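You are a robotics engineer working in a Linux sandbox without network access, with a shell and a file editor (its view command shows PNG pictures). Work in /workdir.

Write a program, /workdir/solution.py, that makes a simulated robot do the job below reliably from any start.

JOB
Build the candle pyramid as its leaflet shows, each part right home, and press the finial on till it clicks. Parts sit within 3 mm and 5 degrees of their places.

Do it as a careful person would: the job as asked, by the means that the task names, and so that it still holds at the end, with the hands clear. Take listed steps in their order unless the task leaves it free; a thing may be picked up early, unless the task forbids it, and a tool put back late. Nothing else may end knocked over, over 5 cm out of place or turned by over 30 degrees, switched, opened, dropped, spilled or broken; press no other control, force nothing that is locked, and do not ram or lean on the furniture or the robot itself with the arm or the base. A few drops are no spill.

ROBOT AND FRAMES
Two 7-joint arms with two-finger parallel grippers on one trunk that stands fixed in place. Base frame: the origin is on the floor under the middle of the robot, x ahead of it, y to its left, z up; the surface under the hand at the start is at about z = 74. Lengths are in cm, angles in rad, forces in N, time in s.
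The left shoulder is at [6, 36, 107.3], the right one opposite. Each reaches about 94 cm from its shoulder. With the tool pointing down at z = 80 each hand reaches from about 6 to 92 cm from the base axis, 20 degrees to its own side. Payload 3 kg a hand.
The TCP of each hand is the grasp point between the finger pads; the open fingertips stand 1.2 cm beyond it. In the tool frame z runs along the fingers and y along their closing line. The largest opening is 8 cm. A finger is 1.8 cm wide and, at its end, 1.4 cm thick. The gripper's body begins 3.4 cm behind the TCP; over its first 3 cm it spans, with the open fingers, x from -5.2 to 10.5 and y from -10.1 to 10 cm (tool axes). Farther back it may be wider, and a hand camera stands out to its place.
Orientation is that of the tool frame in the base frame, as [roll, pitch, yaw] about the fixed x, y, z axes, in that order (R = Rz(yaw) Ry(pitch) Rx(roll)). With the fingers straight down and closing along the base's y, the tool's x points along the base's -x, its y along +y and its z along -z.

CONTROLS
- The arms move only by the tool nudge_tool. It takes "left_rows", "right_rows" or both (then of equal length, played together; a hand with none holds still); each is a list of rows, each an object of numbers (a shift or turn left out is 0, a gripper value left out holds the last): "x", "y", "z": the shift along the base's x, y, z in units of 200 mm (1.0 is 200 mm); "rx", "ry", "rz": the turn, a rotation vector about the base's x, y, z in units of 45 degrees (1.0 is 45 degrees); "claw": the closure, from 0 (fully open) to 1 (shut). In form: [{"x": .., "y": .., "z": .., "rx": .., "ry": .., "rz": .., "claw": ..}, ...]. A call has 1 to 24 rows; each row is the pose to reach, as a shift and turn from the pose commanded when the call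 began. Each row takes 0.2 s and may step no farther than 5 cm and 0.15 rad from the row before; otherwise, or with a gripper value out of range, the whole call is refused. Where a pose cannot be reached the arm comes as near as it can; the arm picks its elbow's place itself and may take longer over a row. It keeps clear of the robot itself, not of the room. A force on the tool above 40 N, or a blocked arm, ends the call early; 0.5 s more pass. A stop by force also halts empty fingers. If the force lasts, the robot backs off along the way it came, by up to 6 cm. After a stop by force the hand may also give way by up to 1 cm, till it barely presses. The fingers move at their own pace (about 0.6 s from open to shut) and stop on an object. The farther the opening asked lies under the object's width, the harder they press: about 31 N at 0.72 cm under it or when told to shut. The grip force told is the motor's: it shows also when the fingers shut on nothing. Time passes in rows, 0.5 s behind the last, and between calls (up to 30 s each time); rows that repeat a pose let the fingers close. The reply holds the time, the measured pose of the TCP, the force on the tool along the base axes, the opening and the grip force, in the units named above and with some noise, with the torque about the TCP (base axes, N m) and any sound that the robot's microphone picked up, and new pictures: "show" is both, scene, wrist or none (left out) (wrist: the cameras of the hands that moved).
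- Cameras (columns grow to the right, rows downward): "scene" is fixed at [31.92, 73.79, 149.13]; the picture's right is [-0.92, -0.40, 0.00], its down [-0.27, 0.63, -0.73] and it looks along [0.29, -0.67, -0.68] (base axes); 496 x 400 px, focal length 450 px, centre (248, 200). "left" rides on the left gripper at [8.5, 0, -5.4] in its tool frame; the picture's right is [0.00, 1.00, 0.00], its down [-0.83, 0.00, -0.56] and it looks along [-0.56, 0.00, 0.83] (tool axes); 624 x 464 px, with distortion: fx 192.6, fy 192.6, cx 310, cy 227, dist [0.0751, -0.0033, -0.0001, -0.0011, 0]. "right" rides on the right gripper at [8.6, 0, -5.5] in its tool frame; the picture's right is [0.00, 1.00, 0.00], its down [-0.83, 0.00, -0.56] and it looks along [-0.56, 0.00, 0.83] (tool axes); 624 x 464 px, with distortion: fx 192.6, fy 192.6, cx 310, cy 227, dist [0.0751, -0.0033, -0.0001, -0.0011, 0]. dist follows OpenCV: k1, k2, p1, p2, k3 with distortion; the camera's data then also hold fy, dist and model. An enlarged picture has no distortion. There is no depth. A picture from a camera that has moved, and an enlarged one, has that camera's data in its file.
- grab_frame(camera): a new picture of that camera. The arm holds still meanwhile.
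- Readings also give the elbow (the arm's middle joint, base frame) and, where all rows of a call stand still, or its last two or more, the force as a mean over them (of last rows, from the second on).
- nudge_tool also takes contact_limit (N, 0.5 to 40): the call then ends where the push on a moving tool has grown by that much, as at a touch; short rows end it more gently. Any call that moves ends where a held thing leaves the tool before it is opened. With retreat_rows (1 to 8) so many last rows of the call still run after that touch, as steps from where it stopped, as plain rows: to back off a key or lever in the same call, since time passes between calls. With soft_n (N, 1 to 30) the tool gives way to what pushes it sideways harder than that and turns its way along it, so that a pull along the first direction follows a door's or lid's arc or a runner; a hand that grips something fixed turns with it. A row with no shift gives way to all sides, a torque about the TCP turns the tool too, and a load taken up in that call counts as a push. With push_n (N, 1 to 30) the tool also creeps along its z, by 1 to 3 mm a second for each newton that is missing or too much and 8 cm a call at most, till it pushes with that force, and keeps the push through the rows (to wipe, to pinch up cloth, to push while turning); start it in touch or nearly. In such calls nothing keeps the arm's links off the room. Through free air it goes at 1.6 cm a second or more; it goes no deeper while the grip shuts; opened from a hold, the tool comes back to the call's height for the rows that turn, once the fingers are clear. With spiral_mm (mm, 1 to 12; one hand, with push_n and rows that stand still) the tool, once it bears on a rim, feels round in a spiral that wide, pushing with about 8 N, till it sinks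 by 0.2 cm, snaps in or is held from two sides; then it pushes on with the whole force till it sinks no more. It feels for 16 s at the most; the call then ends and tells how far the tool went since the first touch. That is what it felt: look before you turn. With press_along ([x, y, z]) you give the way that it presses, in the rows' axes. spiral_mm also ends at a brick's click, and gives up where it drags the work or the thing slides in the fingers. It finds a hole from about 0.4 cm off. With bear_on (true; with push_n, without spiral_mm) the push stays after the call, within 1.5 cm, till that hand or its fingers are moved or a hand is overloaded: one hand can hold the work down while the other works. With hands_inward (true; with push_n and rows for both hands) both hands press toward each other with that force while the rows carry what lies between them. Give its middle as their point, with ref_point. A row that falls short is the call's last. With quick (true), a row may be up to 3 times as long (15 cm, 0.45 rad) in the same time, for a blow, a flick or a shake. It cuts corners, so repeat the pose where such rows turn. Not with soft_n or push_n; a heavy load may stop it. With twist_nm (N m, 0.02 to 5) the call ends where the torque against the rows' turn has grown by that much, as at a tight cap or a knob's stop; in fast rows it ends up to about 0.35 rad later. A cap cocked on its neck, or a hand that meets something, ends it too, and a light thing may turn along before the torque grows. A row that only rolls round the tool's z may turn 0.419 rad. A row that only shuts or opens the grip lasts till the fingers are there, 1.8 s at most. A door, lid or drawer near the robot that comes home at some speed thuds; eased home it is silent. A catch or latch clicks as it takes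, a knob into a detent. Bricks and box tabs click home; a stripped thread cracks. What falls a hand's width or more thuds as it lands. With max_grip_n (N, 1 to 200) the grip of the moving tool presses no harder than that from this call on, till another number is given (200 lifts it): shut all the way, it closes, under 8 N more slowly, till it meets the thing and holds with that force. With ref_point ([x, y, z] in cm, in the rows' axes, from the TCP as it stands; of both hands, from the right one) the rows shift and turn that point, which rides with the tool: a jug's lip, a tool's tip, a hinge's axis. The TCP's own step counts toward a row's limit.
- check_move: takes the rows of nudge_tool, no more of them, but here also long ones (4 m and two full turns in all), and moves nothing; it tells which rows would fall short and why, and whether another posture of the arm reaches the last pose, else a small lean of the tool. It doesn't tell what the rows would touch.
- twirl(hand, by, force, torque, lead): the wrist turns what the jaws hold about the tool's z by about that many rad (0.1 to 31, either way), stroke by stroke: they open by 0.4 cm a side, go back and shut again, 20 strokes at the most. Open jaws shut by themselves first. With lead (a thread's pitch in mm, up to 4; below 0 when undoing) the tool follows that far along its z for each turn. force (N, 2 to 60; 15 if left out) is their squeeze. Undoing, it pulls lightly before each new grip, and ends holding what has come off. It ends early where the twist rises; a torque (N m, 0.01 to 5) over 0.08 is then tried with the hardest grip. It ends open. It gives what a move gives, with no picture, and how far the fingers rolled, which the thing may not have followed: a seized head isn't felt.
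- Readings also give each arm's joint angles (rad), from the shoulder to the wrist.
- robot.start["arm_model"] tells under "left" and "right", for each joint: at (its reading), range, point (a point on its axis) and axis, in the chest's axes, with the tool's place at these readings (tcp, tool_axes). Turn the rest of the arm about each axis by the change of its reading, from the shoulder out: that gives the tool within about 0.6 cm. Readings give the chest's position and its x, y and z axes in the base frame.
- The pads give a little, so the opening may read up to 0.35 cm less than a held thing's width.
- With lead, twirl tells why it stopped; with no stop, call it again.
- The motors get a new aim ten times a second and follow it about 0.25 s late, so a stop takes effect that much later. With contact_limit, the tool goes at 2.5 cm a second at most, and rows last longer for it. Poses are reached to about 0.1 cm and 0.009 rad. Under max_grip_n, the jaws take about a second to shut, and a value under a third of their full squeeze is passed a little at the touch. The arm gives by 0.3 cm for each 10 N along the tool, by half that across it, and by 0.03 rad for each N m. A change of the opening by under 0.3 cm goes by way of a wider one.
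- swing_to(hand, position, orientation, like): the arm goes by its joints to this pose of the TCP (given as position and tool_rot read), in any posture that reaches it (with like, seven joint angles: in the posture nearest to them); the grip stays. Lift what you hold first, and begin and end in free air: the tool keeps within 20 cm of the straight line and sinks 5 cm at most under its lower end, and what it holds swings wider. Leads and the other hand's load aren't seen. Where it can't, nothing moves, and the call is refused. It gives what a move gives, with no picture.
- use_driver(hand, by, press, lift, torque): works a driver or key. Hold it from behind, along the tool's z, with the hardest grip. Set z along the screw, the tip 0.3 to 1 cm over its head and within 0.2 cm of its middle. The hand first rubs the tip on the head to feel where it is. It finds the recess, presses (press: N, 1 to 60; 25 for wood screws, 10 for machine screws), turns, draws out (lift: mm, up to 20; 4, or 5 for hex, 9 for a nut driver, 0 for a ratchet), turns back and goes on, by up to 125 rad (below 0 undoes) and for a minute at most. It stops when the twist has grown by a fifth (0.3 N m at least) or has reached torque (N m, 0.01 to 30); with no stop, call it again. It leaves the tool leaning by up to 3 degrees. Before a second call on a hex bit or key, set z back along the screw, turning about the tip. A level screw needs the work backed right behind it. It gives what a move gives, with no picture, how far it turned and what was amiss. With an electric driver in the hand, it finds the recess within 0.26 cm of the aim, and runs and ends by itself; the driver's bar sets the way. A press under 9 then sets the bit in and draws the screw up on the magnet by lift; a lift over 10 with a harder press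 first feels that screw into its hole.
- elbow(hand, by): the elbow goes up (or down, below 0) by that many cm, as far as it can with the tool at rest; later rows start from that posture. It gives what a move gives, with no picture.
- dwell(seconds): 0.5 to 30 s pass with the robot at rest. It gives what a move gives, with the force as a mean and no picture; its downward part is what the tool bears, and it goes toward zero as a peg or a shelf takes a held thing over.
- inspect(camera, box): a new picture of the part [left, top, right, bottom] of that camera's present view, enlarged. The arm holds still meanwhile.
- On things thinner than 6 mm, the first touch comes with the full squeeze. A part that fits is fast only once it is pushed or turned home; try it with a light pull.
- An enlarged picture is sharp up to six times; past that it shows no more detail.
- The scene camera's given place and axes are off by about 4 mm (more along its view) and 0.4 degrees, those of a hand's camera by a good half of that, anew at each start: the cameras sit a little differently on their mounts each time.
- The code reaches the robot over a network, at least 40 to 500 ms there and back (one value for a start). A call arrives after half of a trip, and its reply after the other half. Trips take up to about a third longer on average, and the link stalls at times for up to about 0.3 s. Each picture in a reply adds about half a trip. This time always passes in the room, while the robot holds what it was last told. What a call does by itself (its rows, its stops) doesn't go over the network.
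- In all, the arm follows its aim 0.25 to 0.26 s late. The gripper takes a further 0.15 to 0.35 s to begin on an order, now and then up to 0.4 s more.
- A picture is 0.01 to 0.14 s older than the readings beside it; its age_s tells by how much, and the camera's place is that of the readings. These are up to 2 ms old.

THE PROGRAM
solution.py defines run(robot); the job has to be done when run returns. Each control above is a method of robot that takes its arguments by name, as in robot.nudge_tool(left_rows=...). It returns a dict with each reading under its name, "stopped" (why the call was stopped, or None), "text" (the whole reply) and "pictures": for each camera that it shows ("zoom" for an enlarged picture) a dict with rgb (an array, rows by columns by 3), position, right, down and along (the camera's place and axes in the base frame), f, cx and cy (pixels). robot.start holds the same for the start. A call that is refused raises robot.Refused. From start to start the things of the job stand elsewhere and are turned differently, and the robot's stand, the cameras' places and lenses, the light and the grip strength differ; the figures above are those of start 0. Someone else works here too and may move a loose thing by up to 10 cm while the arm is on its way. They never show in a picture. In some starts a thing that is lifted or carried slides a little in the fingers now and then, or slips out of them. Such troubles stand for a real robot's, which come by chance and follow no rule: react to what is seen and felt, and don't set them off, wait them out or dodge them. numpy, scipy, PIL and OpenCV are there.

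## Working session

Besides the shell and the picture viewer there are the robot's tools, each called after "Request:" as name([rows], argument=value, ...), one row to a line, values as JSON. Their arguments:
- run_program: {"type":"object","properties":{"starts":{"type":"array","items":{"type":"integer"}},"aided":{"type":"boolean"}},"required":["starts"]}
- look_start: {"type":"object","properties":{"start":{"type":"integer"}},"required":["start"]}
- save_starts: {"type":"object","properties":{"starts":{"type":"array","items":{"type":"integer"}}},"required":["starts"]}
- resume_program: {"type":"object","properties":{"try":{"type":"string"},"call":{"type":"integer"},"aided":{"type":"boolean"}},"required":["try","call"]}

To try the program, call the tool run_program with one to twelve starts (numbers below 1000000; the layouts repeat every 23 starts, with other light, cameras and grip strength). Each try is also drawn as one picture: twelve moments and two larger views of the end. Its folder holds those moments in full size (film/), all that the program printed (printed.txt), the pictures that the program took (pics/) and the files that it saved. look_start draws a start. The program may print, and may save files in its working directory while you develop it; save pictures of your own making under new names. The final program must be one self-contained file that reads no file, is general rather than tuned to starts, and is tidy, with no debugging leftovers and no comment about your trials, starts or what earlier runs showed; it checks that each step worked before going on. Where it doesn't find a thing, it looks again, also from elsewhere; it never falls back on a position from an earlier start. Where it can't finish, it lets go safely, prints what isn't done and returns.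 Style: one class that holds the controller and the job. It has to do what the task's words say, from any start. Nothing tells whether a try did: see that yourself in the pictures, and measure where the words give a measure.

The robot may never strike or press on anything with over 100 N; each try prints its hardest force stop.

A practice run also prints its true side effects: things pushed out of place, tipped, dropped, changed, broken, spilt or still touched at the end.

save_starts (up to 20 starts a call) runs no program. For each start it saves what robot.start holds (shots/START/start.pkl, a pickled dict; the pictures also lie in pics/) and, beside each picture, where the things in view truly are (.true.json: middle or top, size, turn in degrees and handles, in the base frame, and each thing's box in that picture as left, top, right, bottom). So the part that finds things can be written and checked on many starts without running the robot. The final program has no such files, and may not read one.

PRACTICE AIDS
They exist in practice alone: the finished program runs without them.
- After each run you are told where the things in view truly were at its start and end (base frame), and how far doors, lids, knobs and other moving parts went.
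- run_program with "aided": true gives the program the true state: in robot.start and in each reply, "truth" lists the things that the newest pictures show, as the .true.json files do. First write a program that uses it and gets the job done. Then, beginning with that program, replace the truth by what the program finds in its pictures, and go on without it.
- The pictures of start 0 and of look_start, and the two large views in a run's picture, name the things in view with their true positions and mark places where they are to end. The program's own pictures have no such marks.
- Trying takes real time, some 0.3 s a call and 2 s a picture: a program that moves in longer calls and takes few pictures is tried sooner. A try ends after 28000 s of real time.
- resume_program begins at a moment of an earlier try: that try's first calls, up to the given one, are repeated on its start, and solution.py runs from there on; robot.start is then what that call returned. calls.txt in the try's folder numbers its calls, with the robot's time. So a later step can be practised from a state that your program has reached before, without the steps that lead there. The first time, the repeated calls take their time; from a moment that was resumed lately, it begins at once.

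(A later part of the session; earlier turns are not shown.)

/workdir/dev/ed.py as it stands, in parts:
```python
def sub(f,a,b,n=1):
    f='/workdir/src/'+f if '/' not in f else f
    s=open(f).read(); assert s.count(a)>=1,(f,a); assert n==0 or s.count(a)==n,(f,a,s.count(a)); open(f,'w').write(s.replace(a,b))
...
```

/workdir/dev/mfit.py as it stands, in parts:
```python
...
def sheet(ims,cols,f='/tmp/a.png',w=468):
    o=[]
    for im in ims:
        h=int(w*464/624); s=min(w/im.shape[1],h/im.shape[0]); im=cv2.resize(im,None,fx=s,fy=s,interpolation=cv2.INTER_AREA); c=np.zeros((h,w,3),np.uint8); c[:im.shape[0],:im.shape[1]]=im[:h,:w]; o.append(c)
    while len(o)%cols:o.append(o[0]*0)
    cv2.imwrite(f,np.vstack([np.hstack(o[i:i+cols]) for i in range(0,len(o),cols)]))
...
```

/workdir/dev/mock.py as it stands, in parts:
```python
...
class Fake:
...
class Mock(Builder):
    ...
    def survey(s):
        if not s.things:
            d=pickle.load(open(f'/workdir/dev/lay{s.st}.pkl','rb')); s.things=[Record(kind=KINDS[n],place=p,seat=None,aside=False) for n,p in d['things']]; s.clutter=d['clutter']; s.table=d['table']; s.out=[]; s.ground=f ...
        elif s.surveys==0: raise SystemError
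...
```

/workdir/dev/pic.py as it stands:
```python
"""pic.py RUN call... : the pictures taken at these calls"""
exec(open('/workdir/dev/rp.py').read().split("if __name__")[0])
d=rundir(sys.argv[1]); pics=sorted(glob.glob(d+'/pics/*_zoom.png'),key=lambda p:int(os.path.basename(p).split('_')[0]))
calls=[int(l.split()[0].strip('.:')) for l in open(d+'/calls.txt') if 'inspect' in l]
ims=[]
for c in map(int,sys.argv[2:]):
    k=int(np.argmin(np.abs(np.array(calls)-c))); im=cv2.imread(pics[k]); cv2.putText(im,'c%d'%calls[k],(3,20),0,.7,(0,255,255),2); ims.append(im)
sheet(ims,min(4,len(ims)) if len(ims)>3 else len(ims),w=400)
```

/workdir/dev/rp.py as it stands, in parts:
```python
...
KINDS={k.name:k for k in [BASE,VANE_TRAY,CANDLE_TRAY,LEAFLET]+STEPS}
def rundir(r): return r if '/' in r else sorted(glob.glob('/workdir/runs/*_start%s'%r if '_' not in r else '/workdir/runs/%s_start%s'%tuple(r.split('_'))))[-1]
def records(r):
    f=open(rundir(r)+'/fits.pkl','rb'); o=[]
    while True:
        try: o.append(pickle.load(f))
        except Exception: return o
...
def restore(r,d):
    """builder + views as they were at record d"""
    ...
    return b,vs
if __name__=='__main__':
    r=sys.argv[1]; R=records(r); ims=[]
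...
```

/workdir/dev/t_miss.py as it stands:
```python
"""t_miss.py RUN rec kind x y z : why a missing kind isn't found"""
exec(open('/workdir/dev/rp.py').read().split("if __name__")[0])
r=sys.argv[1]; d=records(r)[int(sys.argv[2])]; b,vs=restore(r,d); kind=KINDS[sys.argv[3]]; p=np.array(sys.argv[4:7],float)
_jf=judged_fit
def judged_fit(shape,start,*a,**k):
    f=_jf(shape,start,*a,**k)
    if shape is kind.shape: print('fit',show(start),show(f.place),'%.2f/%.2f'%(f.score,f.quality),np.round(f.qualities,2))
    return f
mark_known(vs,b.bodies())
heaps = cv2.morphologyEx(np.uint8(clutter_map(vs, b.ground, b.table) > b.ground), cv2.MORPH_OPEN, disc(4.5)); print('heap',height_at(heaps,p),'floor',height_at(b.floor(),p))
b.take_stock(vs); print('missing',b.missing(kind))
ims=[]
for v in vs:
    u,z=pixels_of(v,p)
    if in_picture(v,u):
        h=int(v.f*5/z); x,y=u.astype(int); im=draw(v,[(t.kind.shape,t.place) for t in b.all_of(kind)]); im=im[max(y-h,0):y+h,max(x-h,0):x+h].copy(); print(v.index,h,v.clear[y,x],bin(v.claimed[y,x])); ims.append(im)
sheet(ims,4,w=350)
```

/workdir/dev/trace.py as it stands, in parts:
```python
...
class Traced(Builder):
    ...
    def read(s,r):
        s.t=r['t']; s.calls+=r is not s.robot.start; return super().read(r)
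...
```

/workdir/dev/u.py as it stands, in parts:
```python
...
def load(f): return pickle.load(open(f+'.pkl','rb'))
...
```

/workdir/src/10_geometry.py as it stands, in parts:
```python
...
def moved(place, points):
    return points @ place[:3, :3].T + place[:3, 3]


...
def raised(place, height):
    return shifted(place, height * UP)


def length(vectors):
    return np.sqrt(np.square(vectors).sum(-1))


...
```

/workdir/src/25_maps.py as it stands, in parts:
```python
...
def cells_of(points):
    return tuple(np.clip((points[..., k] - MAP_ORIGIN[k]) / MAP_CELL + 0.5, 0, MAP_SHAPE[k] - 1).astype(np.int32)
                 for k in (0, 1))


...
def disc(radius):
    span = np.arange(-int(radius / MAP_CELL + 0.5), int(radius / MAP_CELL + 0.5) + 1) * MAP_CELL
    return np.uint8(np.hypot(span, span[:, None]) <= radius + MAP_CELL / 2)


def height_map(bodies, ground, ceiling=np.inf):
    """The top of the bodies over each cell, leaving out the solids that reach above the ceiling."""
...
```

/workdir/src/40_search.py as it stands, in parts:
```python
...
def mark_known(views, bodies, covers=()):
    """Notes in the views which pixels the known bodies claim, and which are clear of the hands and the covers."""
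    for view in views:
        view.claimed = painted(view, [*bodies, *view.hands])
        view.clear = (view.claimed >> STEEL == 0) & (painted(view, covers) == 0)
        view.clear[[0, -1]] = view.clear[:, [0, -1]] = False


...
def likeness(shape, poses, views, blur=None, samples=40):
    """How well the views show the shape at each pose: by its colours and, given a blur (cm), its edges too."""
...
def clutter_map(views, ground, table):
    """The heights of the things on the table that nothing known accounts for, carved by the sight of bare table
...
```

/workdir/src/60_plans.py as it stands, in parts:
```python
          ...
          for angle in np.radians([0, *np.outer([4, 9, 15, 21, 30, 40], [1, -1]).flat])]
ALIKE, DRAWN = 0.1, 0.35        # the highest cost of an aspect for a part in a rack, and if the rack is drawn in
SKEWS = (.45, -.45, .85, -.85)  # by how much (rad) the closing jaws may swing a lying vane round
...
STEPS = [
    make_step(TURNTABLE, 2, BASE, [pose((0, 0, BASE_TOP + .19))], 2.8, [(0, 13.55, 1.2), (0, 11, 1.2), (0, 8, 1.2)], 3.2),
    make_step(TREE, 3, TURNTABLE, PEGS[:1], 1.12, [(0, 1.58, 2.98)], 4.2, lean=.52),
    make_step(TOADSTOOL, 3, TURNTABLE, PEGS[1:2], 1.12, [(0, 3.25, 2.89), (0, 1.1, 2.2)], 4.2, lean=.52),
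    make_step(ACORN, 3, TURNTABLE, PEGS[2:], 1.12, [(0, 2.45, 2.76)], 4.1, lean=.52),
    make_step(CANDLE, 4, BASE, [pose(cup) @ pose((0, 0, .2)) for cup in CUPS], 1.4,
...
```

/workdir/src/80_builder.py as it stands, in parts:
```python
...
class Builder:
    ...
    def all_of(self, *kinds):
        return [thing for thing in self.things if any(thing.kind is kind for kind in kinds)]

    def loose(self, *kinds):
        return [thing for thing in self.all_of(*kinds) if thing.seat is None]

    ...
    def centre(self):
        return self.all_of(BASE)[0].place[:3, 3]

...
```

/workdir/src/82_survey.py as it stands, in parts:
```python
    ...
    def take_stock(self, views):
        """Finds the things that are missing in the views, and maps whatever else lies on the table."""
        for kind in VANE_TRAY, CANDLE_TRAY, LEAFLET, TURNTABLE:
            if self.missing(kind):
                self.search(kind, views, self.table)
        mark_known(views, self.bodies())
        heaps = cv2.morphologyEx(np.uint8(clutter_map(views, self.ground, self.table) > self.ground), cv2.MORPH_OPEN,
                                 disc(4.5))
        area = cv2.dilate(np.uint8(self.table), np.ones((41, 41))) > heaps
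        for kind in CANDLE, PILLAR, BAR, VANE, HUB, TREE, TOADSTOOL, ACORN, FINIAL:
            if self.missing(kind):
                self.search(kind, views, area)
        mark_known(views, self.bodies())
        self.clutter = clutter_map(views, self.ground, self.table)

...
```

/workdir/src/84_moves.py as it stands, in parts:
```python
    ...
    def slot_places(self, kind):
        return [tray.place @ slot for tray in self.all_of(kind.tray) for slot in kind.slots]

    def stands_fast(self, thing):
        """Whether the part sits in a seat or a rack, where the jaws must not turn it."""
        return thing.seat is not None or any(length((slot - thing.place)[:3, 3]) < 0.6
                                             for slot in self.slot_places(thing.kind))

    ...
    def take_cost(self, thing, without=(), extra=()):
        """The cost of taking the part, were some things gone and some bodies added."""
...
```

View /tmp/a.png

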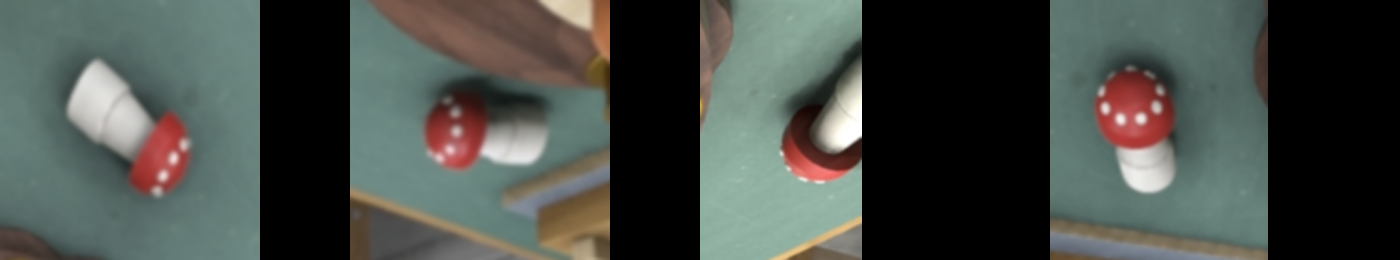

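```bash
cd /workdir; export OMP_NUM_THREADS=1; python - <<'EOF'
exec(open('/workdir/dev/ed.py').read())
sub('src/82_survey.py',"""        heaps = cv2.morphologyEx(np.uint8(clutter_map(views, self.ground, self.table) > self.ground), cv2.MORPH_OPEN,
                                 disc(4.5))
""","""        unknown = np.uint8(clutter_map(views, self.ground, self.table) > self.ground + 0.3)
        heaps = cv2.morphologyEx(unknown, cv2.MORPH_OPEN, disc(4.5))
""")
EOF
cat dev/ed.py; python dev/t_miss.py 021_47 93 toadstool 53.2 2.8 75.3; cat > dev/clut.py <<'EOF'
"""clut.py RUN x y half [lay]: clutter + things heights near a point"""
exec(open('/workdir/dev/rp.py').read().split("if __name__")[0])
def clut(d,x,y,h):
    things=[(KINDS[n].shape,p) for n,p in d['things']]; g=float(d['clutter'].min()); own=height_map(things,g); H=np.maximum(own,d['clutter'])-g
    i,j=cells_of(np.array([x,y])); n=int(h*4); sl=np.s_[max(i-n,0):i+n,j-n:j+n]; s=int(600/(2*n))
    im=cv2.applyColorMap(np.uint8(np.clip(H[sl]*20,0,255)),cv2.COLORMAP_VIRIDIS); im[(own>=d['clutter'])[sl]&(own[sl]>g+1.2),2]=255
    im=cv2.resize(im[::-1,::-1],None,fx=s,fy=s,interpolation=cv2.INTER_NEAREST); Hs=H[sl][::-1,::-1]
    for a in range(3,Hs.shape[0],6):
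        for c in range(3,Hs.shape[1],6):
            if Hs[a,c]>1: cv2.putText(im,'%.0f'%Hs[a,c],(c*s-4,a*s+6),0,.35,(255,255,255))
    return im
if __name__=='__main__':
    a=sys.argv[1:]; ims=[clut(pickle.load(open(rundir(a[k])+'/lay1.pkl','rb')),*map(float,a[k+1:k+4])) for k in range(0,len(a),4)]; sheet(ims,len(ims),w=760)
EOF
python dev/clut.py 021_52 80 55 18 021_64 50 54 14; grep -A28 'stock#' runs/021_start52/log.txt | grep -E 'fir|toad|acorn' | head -3;  grep -A28 'stock#' runs/021_start64/log.txt | grep -E 'fir|toad|acorn' | head -3
```

```text
def sub(f,a,b,n=1):
    f='/workdir/src/'+f if '/' not in f else f
    s=open(f).read(); assert s.count(a)>=1,(f,a); assert n==0 or s.count(a)==n,(f,a,s.count(a)); open(f,'w').write(s.replace(a,b))
def swap(f,start,end,new):
    """replaces from the start marker up to (not including) the end marker"""
    f='/workdir/src/'+f if '/' not in f else f
    s=open(f).read(); assert s.count(start)==1,(start,s.count(start)); i=s.index(start); j=s.index(end,i+1) if end else len(s); open(f,'w').write(s[:i]+new+s[j:])
heap 1 floor 73.98262601012932
fit (53.77 0.57 74.98 | 51.9 78.2 158.6) (53.74 0.68 75.01 | 52.4 78.1 158.2) 0.48/0.64 [0.   0.59 0.76 0.68 0.56]
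fit (113.73 -41.82 75.19 | 4.5 86.1 48.4) (113.73 -41.82 75.19 | 4.5 86.1 48.4) 0.00/0.00 [0. 0. 0. 0. 0.]
fit (52.30 3.55 74.20 | -5.9 12.2 -11.4) (52.39 3.54 74.33 | -4.8 9.7 -11.3) 0.07/0.27 [0.12 0.3  0.38 0.14 0.29]
fit (90.90 56.45 74.27 | 21.5 53.3 -117.7) (90.77 56.62 74.33 | 24.4 57.3 -113.2) 0.14/0.34 [0.   0.38 0.42 0.38 0.27]
missing 0
60 61 True 0b10000000
68 56 True 0b10010000
69 97 True 0b10010000
70 78 True 0b10010000
  65.5 c28   fit#6 fir tree loose OK ['0.58/0.68'] [0.76 0.   0.   0.72 0.63] sh 1.9 d [-0.06 -0.08 -0.  ] [ 0.  -0.   0.4] (72.19 60.62 74.11 | -0.5 -0.4 -16.4)
  65.5 c28   fit#7 toadstool loose OK ['0.44/0.57', '0.45/0.58'] [0.   0.   0.   0.52 0.6 ] sh 1.6 d [ 0.02 -0.01 -0.03] [ 1.1 -0.9 -0.3] (90.82 54.50 74.10 | -7.4 1.3 -47.7)
  65.5 c28   fit#8 acorn loose OK ['0.53/0.66', '0.53/0.66'] [0.   0.   0.64 0.64 0.7 ] sh 2.5 d [-0.06 -0.07 -0.01] [0.1 0.1 0.3] (57.38 41.54 74.96 | -0.3 -0.2 10.9)
  58.8 c28   fit#6 fir tree loose OK ['0.66/0.79'] [0.   0.   0.   0.71 0.81] sh 1.2 d [ 0.24  0.01 -0.  ] [-0.4  0.1 -0.2] (50.07 53.45 75.89 | -175.0 73.3 -91.3)
  58.8 c28   fit#7 toadstool loose OK ['0.38/0.55', '0.28/0.48', '0.12/0.34'] [0.   0.   0.37 0.67 0.6 ] sh 1.1 d [ 0.21 -0.03  0.09] [ 2.8 -3.5 -0.1] (57.81 54.02 74.07 | 3.4 -4.5 4.1)
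  58.8 c28   fit#8 acorn loose OK ['0.43/0.60', '0.45/0.58'] [0.   0.   0.56 0.6  0.61] sh 2.0 d [ 0.25  0.07 -0.06] [ 0.9 -0.7  0.3] (54.21 48.27 74.78 | -0.2 -0.5 0.6)
```

View /tmp/a.png

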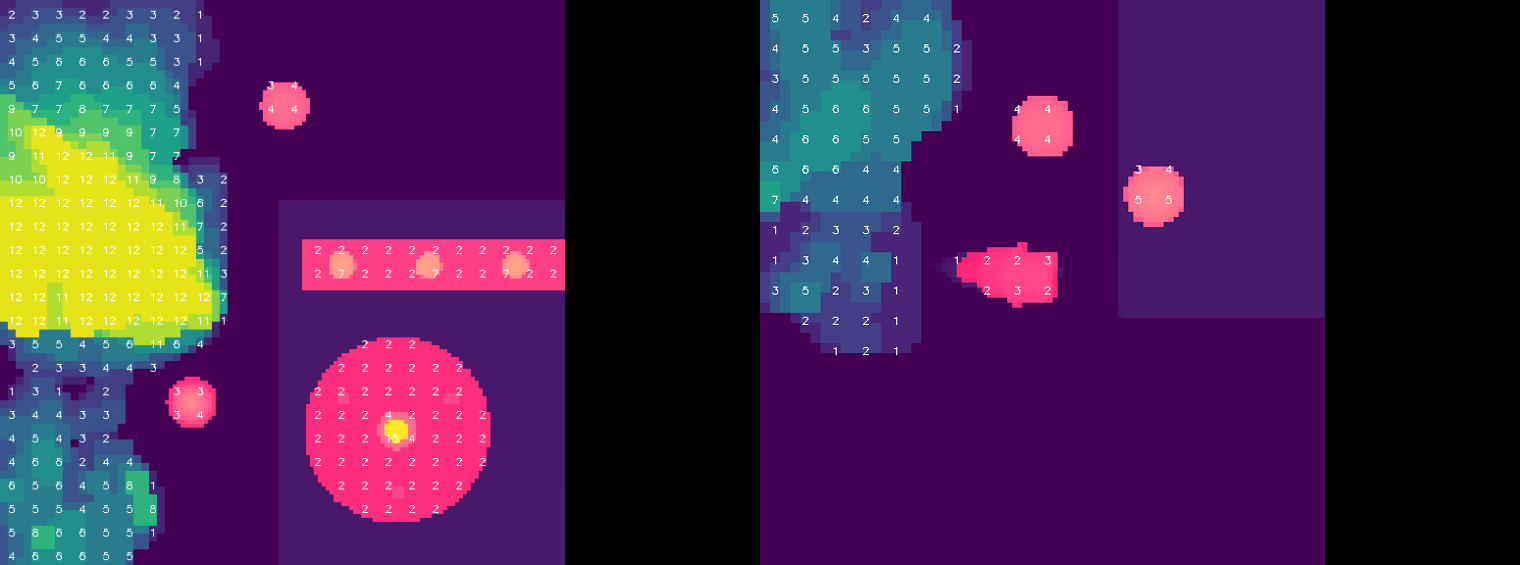

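```bash
cd /workdir; export OMP_NUM_THREADS=1; grep -n -E 'sound' runs/021_start52/log.txt | head -3; grep -n sound runs/021_start64/log.txt | head -2; python - <<'EOF'
exec(open('/workdir/dev/rp.py').read().split("if __name__")[0])
ims=[]
for r,ks in (('021_52',(2,12,14)),('021_64',(3,12))):
    pics=sorted(glob.glob(rundir(r)+'/pics/*_zoom.png'),key=lambda p:int(os.path.basename(p).split('_')[0]))
    ims+=[cv2.imread(pics[k]) for k in ks]
ims.append(cv2.imread('/workdir/runs/021_start52/film/00_0s.png'))
sheet(ims,3,w=500)
EOF
```

```text
46:  65.5 c28   sound [81. 51. 78.]
49:  76.9 c33   sound [72. 61. 77.]
51:  81.6 c37   sound [91. 55. 76.]
46:  58.8 c28   sound [76. 46. 78.]
49:  68.5 c33   sound [50. 56. 75.]
```

View /tmp/a.png

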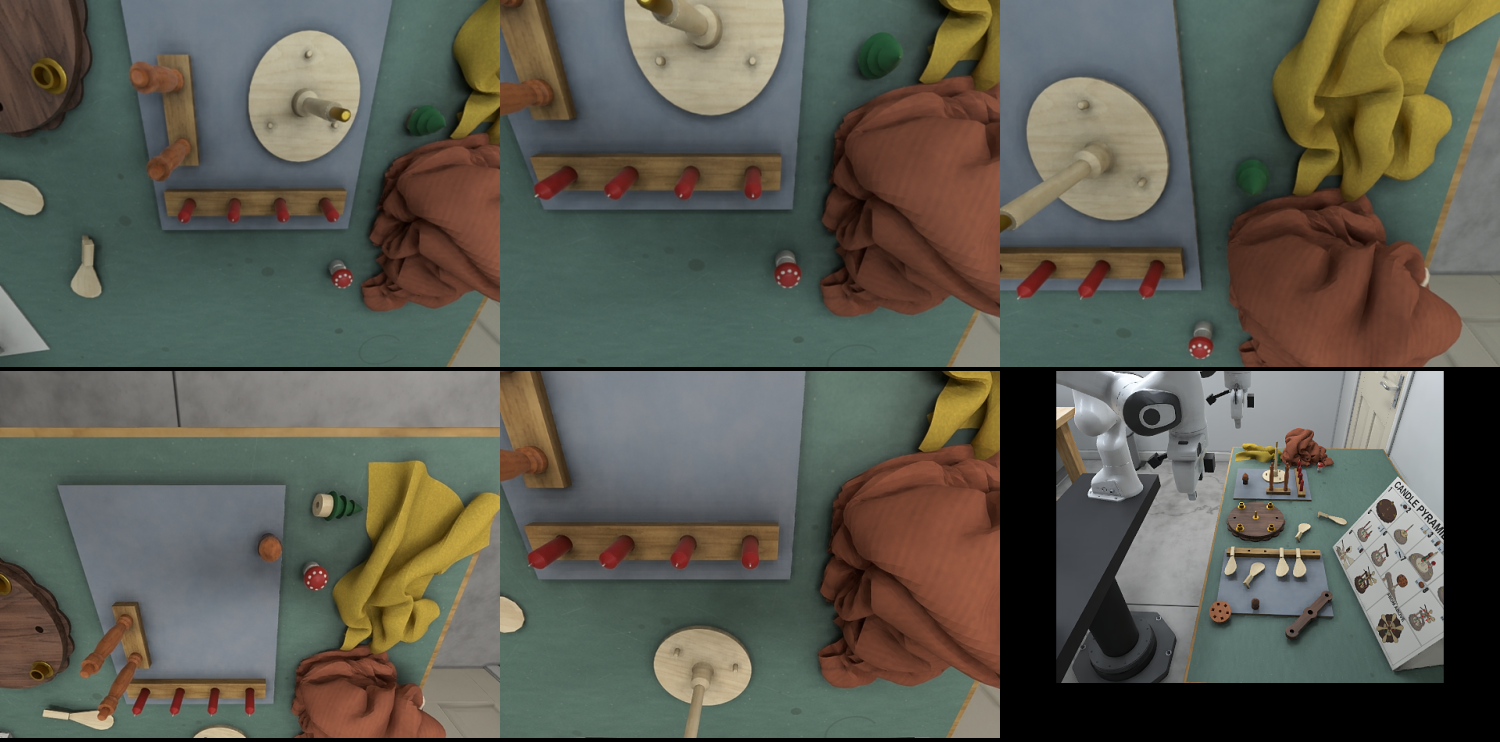

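```bash
cd /workdir; export OMP_NUM_THREADS=1; for p in 47:1 52:6 54:8 55:9 56:10 60:14 61:15 62:16 64:18 65:19; do cp runs/021_start${p%:*}/lay1.pkl dev/lay${p#*:}.pkl; done
python - <<'EOF'
exec(open('/workdir/dev/ed.py').read())
sub('src/60_plans.py',"[(0, 1.58, 2.98)], 4.2","[(0, 1.58, 2.98), (0, 2.88, 2.39), (0, 4.18, 1.68)], 4.2")
sub('src/60_plans.py',"ALIKE, DRAWN = 0.1, 0.35 ","ALIKE, DRAWN = 0.05, 0.05 ")
EOF
cat > dev/t_hard.py <<'EOF'
"""t_hard.py N.. : parts that are hard to take even with all other loose parts gone"""
exec(open('/workdir/dev/mock.py').read().split("if __name__")[0])
for st in map(int,sys.argv[1:]):
    b=Mock(Fake(st)); b.st=st; b.survey(); loose=b.loose(*STEPS); o=[]
    for t in loose:
        c=b.take_cost(t,loose)
        if c>6:
            m=moved(t.place,np.array([2.1,0,.5])) if t.kind is VANE else t.place[:3,3]
            o.append('%s%s(%.0f,%.0f|%.0f %.0f %.0f):%.0f'%(t.kind.name[:4],'R' if b.stands_fast(t) else '',*m[:2],*np.degrees(Rotation.from_matrix(t.place[:3,:3]).as_euler('xyz')),c))
    print(st,'base',np.round(b.centre()[:2]),'tray',np.round(b.all_of(VANE_TRAY)[0].place[:2,3]),*o,flush=True)
EOF
(python dev/t_hard.py 0 1 2 3 4 5 6 7 8 9 10 11 > /tmp/h1.txt 2>&1 &  python dev/t_hard.py 12 13 14 15 16 17 18 19 20 21 22 > /tmp/h2.txt 2>&1; wait); cat /tmp/h1.txt /tmp/h2.txt
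```

```text
0 base [66. 10.] tray [ 64. -18.]
1 base [67. 10.] tray [ 65. -17.]
2 base [65.  9.] tray [ 64. -17.] vane(85,6|-37 8 104):10
3 base [66.  6.] tray [ 64. -23.] vane(48,1|-37 8 -73):7 vane(48,-19|164 17 -136):inf
4 base [70.  9.] tray [ 69. -18.] vane(55,2|-37 8 -128):6 vane(86,8|-37 8 52):20
5 base [75. -0.] tray [ 69. -27.] vaneR(82,-20|-0 3 -90):inf vane(56,-28|-41 12 169):8
6 base [63. 16.] tray [ 69. -12.] vane(78,8|-37 8 67):7 fir (72,61|-1 -0 -16):9 toad(91,54|-7 1 -48):8
7 base [76.  2.] tray [ 74. -28.] vaneR(87,-20|0 3 -90):inf
8 base [58.  6.] tray [ 64. -23.] vane(74,-3|-37 8 32):7
9 base [66.  5.] tray [ 64. -22.]
10 base [66. 10.] tray [ 64. -17.] vane(86,4|-36 8 166):8 vane(85,17|-37 7 -105):9
11 base [65. -3.] tray [ 64. -33.] vane(86,1|-36 8 -143):12 vane(50,-5|-37 8 -104):7 hub(55,-54|-179 0 178):inf
12 base [73. 13.] tray [ 75. -12.] vane(86,13|-36 7 68):21
13 base [65. -4.] tray [ 64. -33.] vane(82,-5|-36 8 -28):6
14 base [66.  5.] tray [ 64. -24.]
15 base [66.  0.] tray [ 64. -27.] vane(84,-1|-37 8 -104):10
16 base [64.  6.] tray [ 64. -22.]
17 base [70. 10.] tray [ 69. -18.] vane(87,15|-36 8 67):15
18 base [65.  9.] tray [ 63. -17.] vane(82,14|-37 8 70):8
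19 base [76. 11.] tray [ 69. -18.] vane(59,2|-37 8 -136):6
20 base [67.  3.] tray [ 62. -23.] vane(77,-24|-37 7 -110):11 vane(83,4|-36 8 55):17
21 base [65. 11.] tray [ 64. -17.] vane(46,13|-37 7 -98):7 vane(78,-12|-38 7 -93):10
22 base [67.  5.] tray [ 64. -23.] vane(84,6|-37 8 -105):18
```

```bash
cd /workdir; export OMP_NUM_THREADS=1; cat dev/t_take.py; python - <<'EOF'
exec(open('/workdir/dev/clut.py').read().split("if __name__=='__main__':\n    a=")[0])
ims=[clut(pickle.load(open('/workdir/dev/lay%d.pkl'%k,'rb')),x,y,h) for k,x,y,h in ((5,78,-18,25),(7,80,-18,25),(3,55,-18,15))]
for k in (5,7,3):
    p=glob.glob('/workdir/shots/%d/pics/*scene.png'%k)[0]; ims.append(cv2.imread(p))
sheet(ims,3,w=600)
EOF
```

```text
exec(open('/workdir/dev/mock.py').read().split("if __name__")[0])
def why(b,t):
    room=b.room(t); k=t.kind; g=grips_of(k); T=(t.place@k.aspects[:,None]@np.array([x.tool for x in g])).reshape(-1,4,4)
    T=T[(T[:,2,2]<.1)&(abs(T[:,2,1])<.55)]; f=ease_of(room.fingers,T,np.float32(finger_skin(k.opening)))>0; y=ease_of(room.body,T,BODY_SKIN)>0; o='n%d fing%d body%d both%d'%(len(T),f.sum(),y.sum(),(f&y).sum())
    for a in b.arms:
        q,c=solve_arm(a,T); ik=np.isfinite(c); fr=headroom(room.arm[0],arm_balls(a,q))>0; o+=' | ik%d ik&f%d ik&y%d all%d arm%d'%(ik.sum(),(ik&f).sum(),(ik&y).sum(),(ik&f&y).sum(),(ik&f&y&fr).sum())
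    return o
for st in map(int,sys.argv[1:]):
    b=Mock(Fake(st)); b.st=st; b.survey(); o=[]
    for t in b.all_of(*STEPS):
        B=list(b.takings(t,b.heights(t))); c=np.hstack([x.costs for x in B]) if B else np.full((2,1),np.inf); sk=np.hstack([x.skews for x in B]).flat[c.argmin()] if B else 9
        if c.min()>7.5: o.append('%s %s L%.0f R%.0f sk%.2f '%(t.kind.name[:4],show(t.place),*c.min(1),sk)+why(b,t))
    print(st,*o,sep='\n    ')
```

View /tmp/a.png

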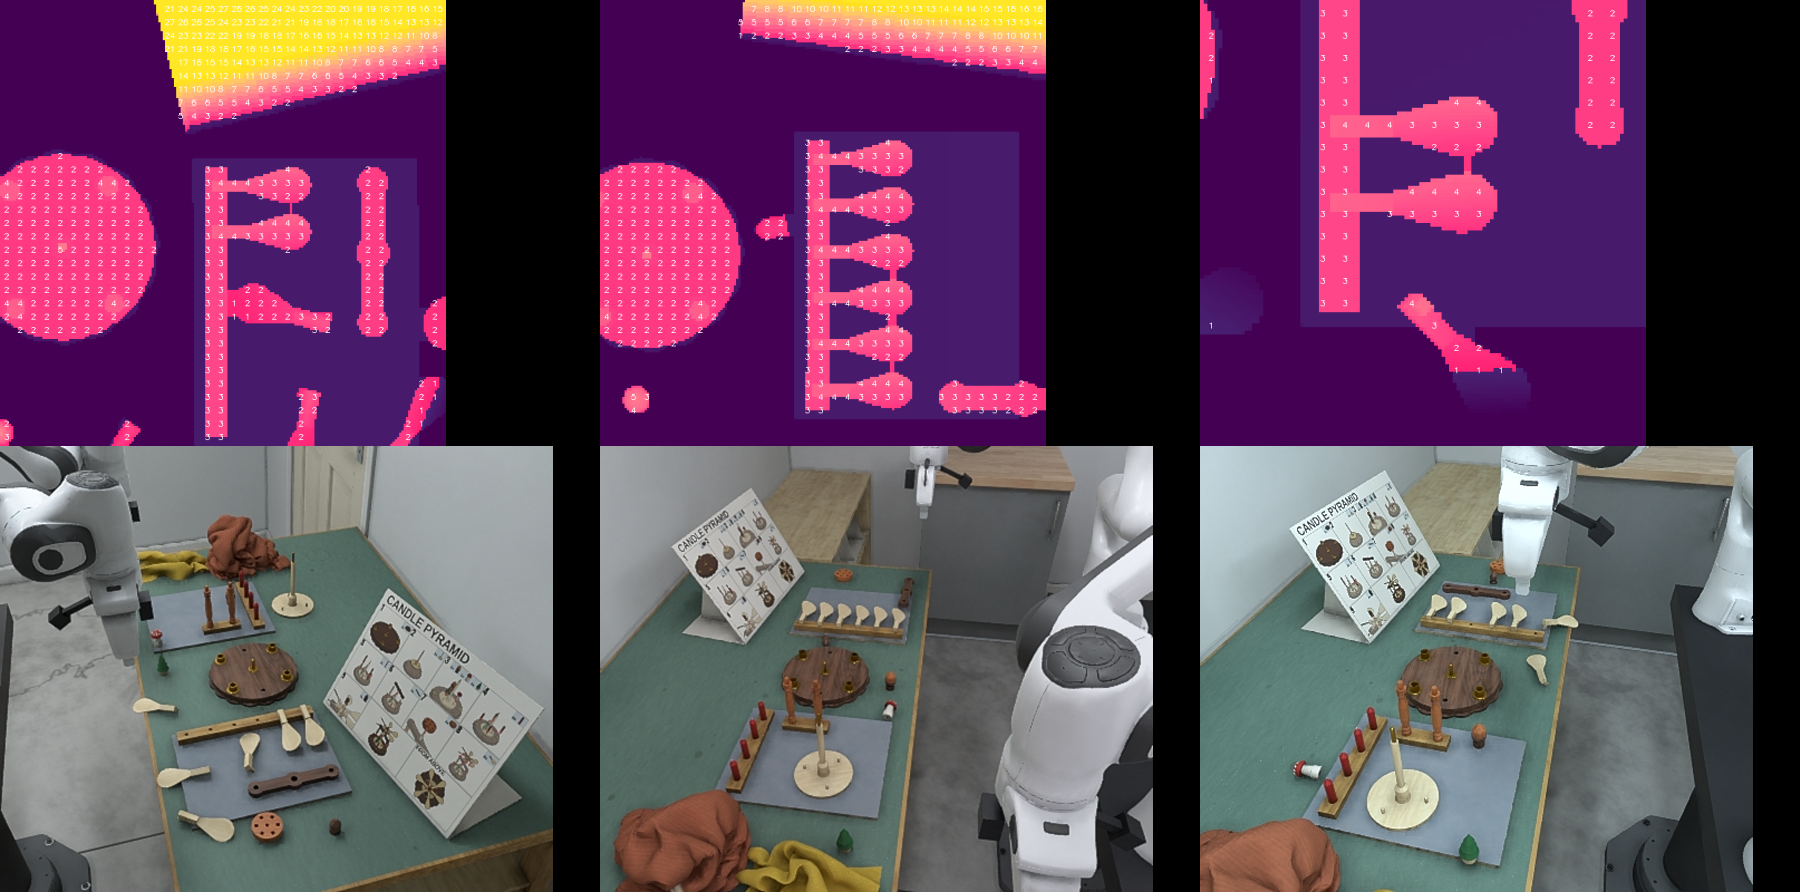

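```bash
cd /workdir
grep -h -B7 'FAILED' runs/021_start56/log.txt | grep -v ' c[0-9]*      [a-z]' | cut -c1-200 | head -9; echo; grep -h -B7 'FAILED' runs/021_start61/log.txt | cut -c1-200 | head -9; echo; grep -h -B7 'FAILED' runs/021_start62/log.txt | cut -c1-200 | head -9; grep -h FAILED runs/021*/log.txt | awk '{print $4,$5,$6,$7,$8}' | sort | uniq -c | sort -rn | head -30
```

```text
  71.6 c36     cal (0.16 -0.02 -0.01 | -0.1 0.0 -0.2) [0. 0. 0.] [-0.09  0.06 -0.  ]
  71.6 c36     cal (-0.05 0.05 -0.39 | -0.1 -0.0 0.1) [-0.04  0.07 -0.03] [-0.08  0.   -0.14]
  71.6 c36 FETCH turntable left cost 0.0 seat 0  grip (-0.00 0.00 13.90 | 180.0 0.0 180.0) skew 0.00 asp | 0.0 0.0 60.0) goal (65.98 10.08 76.49 | -0.0 0.0 -90.0) cpu 39
  92.5 c38    straighten left 4.9 [ 0.4  0.3 -0.5  2.1  0.2  0.8  1.3] [ 0.4  0.3 -0.5  2.1  0.2  0.8  1.3]
  92.5 c38    travel left (64.16 43.77 96.07 | -179.5 0.1 -92.5) [ 0.4  0.3 -0.5  2.1  0.2  0.8  1.3] planned [-0.1  0.2 -0.   2.1  0.   0.8  1.4]
  92.5 c39   fit#25 turntable loose FAILED ['0.03/0.08', '0.25/0.30', '0.05/0.10'] [0.08] sh 1.3 d [0. 0. 0.] [ 0. -0. -0.] (64.27 43.68 75.03 | -0.2 -0.1 27.7)
--
 123.2 c55    travel right (75.21 -38.36 107.26 | 179.9 0.0 -128.2) [-0.   0.5 -0.   1.4  0.   1.3 -0.9] planned [-0.   0.5 -0.   1.4  0.   1.3 -0.9]
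 126.0 c57    travel right (51.30 -42.57 107.10 | -179.9 0.2 -128.7) [-0.1 -0.3 -0.1  2.4 -0.   1.  -1. ] planned [-0.1 -0.3 -0.1  2.4 -0.   1.  -1. ]

  98.7 c46    bring () rest [ 0.18  0.08 -0.08] 0.4 deg
 101.4 c47    cmd r 13 {'contact_limit': 5} (63.10 -35.18 76.90 | -174.8 12.5 135.3) F [0.4, 0.9, 1.0] w 1.59 22.6 TOUCH 11 
 101.4 c47    bring (0.2,) rest [ 0.03 -0.06  0.9 ] 0.3 deg
 102.8 c48    cmd r 2 {} (63.11 -35.17 76.90 | -174.8 12.5 135.4) F [-0.1, 0.4, -0.1] w 2.26 0.1
 105.8 c51   fit#28 vane loose OK ['0.76/0.78'] [0.78] sh 1.4 d [ 0.24  0.05 -0.08] [ 0.8 -0.2  0.7] (65.08 -36.60 76.14 | -37.7 7.6 135.7)
 105.8 c51 FETCH turntable left cost 0.0 seat 0  grip (-0.00 0.00 13.90 | 180.0 0.0 180.0) skew 0.00 asp | 0.0 0.0 75.0) goal (65.95 0.16 76.44 | -0.1 -0.0 -135.0) cpu 40
 112.3 c52    travel left (62.99 32.55 96.12 | 180.0 -0.2 106.3) [-0.1  0.2  0.2  2.1 -0.1  0.8 -1.2] planned [ 0.1  0.2 -0.   2.1 -0.   0.8 -1.2]
 112.3 c53   fit#29 turntable loose FAILED ['0.01/0.03', '0.09/0.14'] [0.03] sh 1.3 d [0. 0. 0.] [ 0. -0.  0.] (62.93 32.37 75.02 | -0.0 0.1 -148.6)
--

1068.2 c643   fit#208 vane loose OK ['0.69/0.72'] [0.73 0.71] sh 1.5 d [ 0.09  0.17 -0.01] [-5.1 -0.1 -0.5] (64.65 8.45 92.38 | -1.1 3.3 82.3)
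1068.2 c643   NOTE vane 2 off [0. 0. 0.] 0.0 deg
1068.2 c643 FETCH finial left cost 0.5 seat 0  grip (-0.00 0.00 2.85 | 180.0 0.0 180.0) skew 0.00 asp | 0.0 0.0 -75.0) goal (64.31 6.30 92.33 | 0.3 1.7 -97.1) cpu 173
1076.0 c645    straighten right 28.5 [ 0.5 -0.5 -0.6  2.5 -0.3  1.1  0.1] [-0.1 -0.4 -0.1  2.5 -0.   1.  -0.1]
1076.0 c645    travel right (45.80 -41.88 106.21 | -179.8 -0.3 179.9) [-0.1 -0.4 -0.1  2.5 -0.   1.  -0.1] planned [-0.1 -0.4 -0.1  2.5 -0.   1.  -0.1]
1080.2 c646    travel left (54.78 -15.21 90.94 | 169.1 13.2 146.7) [ 0.9  0.6 -0.   1.7 -0.4  0.7  0.5] planned [ 0.8  0.6  0.   1.7 -0.4  0.7  0.6]
1080.2 c646    travel left (54.78 -15.21 90.94 | 169.1 13.2 146.7) [ 0.9  0.6 -0.   1.7 -0.4  0.7  0.5] planned [ 0.8  0.6  0.   1.7 -0.4  0.7  0.6]
1080.2 c647   fit#209 finial loose FAILED ['0.27/0.32', '0.30/0.33', '0.27/0.31'] [0.32] sh 0.7 d [0. 0. 0.] [ 0. -0.  0.] (55.46 -15.21 75.25 | -10.3 -13.7 44.4)
      1 turntable loose FAILED ['0.05/0.10', '0.24/0.26']
      1 turntable loose FAILED ['0.03/0.08', '0.25/0.30',
      1 turntable loose FAILED ['0.01/0.06', '0.10/0.12',
      1 turntable loose FAILED ['0.01/0.03', '0.09/0.14']
      1 leaflet loose FAILED ['0.30/0.37', '0.29/0.36']
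      1 hub seated FAILED ['0.11/0.27'] [0.65
      1 hub seated FAILED ['0.01/0.07'] [0.06
      1 finial loose FAILED ['0.27/0.32', '0.30/0.33',
      1 base loose FAILED ['0.04/0.13', '0.15/0.27',
      1 base loose FAILED ['0.04/0.13', '0.06/0.16',
      1 base loose FAILED ['0.04/0.11', '0.07/0.16',
```

```bash
cd /workdir; export OMP_NUM_THREADS=1; python dev/rp.py 021_56 209; cp /tmp/a.png /tmp/b.png; cat > /tmp/t1.py <<'EOF'
exec(open('/workdir/dev/rp.py').read().split("if __name__")[0])
import re
for r in ('021_55','021_60','021_61','021_65'):
    R=records(r); o=[]
    for n,d in enumerate(R):
        if d['what']!='refit' or len(d['views'])!=1: continue
        name,p,_=d['things'][d['thing']]
        if name not in('vane','candle','pillar') or not any(a['load']==[d['thing']] for a in d['arms']): continue
        b,vs=restore(r,d); t=b.things[d['thing']]
        if min(length((s-raised(p,-3.5))[:3,3]) for s in b.slot_places(t.kind))>.6: continue
        tray=b.all_of(t.kind.tray)[0]; mark_known(vs,[],[(t.kind.shape,t.place)])
        s=likeness(tray.kind.key,np.array([tray.place,raised(tray.place,3.5)]),vs,0.4,400); o.append('%s#%d %.2f/%.2f'%(name[0],n,*s))
    print(r,*o,sep='  ')
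EOF
python /tmp/t1.py; python dev/pic.py 021_55 510 515 517 518; python -c "
import cv2,numpy as np
a=cv2.imread('/tmp/a.png');b=cv2.imread('/tmp/b.png');w=max(a.shape[1],b.shape[1]);cv2.imwrite('/tmp/a.png',np.vstack([np.pad(x,((0,0),(0,w-x.shape[1]),(0,0))) for x in (a,b)]))"
```

```text
209 hub False (65.95 10.10 90.63 | 0.8 -1.4 61.6) (65.95 10.10 90.63 | 0.8 -1.4 61.6)
021_55  c#83 0.54/0.09  c#92 0.63/0.09  c#101 0.36/0.14  p#114 0.24/0.14  p#123 0.55/0.29  v#150 0.47/0.01  v#159 0.63/0.07  v#168 0.03/0.46
021_60  c#62 0.00/0.17  c#73 0.36/0.15  c#82 0.60/0.09  c#91 0.38/0.14  p#100 0.71/0.12  p#109 0.80/0.11  v#158 0.71/0.01  v#167 0.66/0.05
021_61  c#95 0.00/0.00  c#104 0.56/0.07  c#113 0.00/0.07  c#122 0.31/0.13  p#131 0.17/0.08  p#140 0.78/0.16  v#171 0.57/0.02  v#184 0.64/0.12  v#193 0.68/0.02  v#202 0.45/0.04
021_65  c#66 0.51/0.17  c#75 0.38/0.17  c#84 0.63/0.05  c#93 0.00/0.07  p#127 0.59/0.16  p#136 0.50/0.26  v#178 0.53/0.01  v#187 0.67/0.11  v#211 0.63/0.06  v#222 0.53/0.03
```

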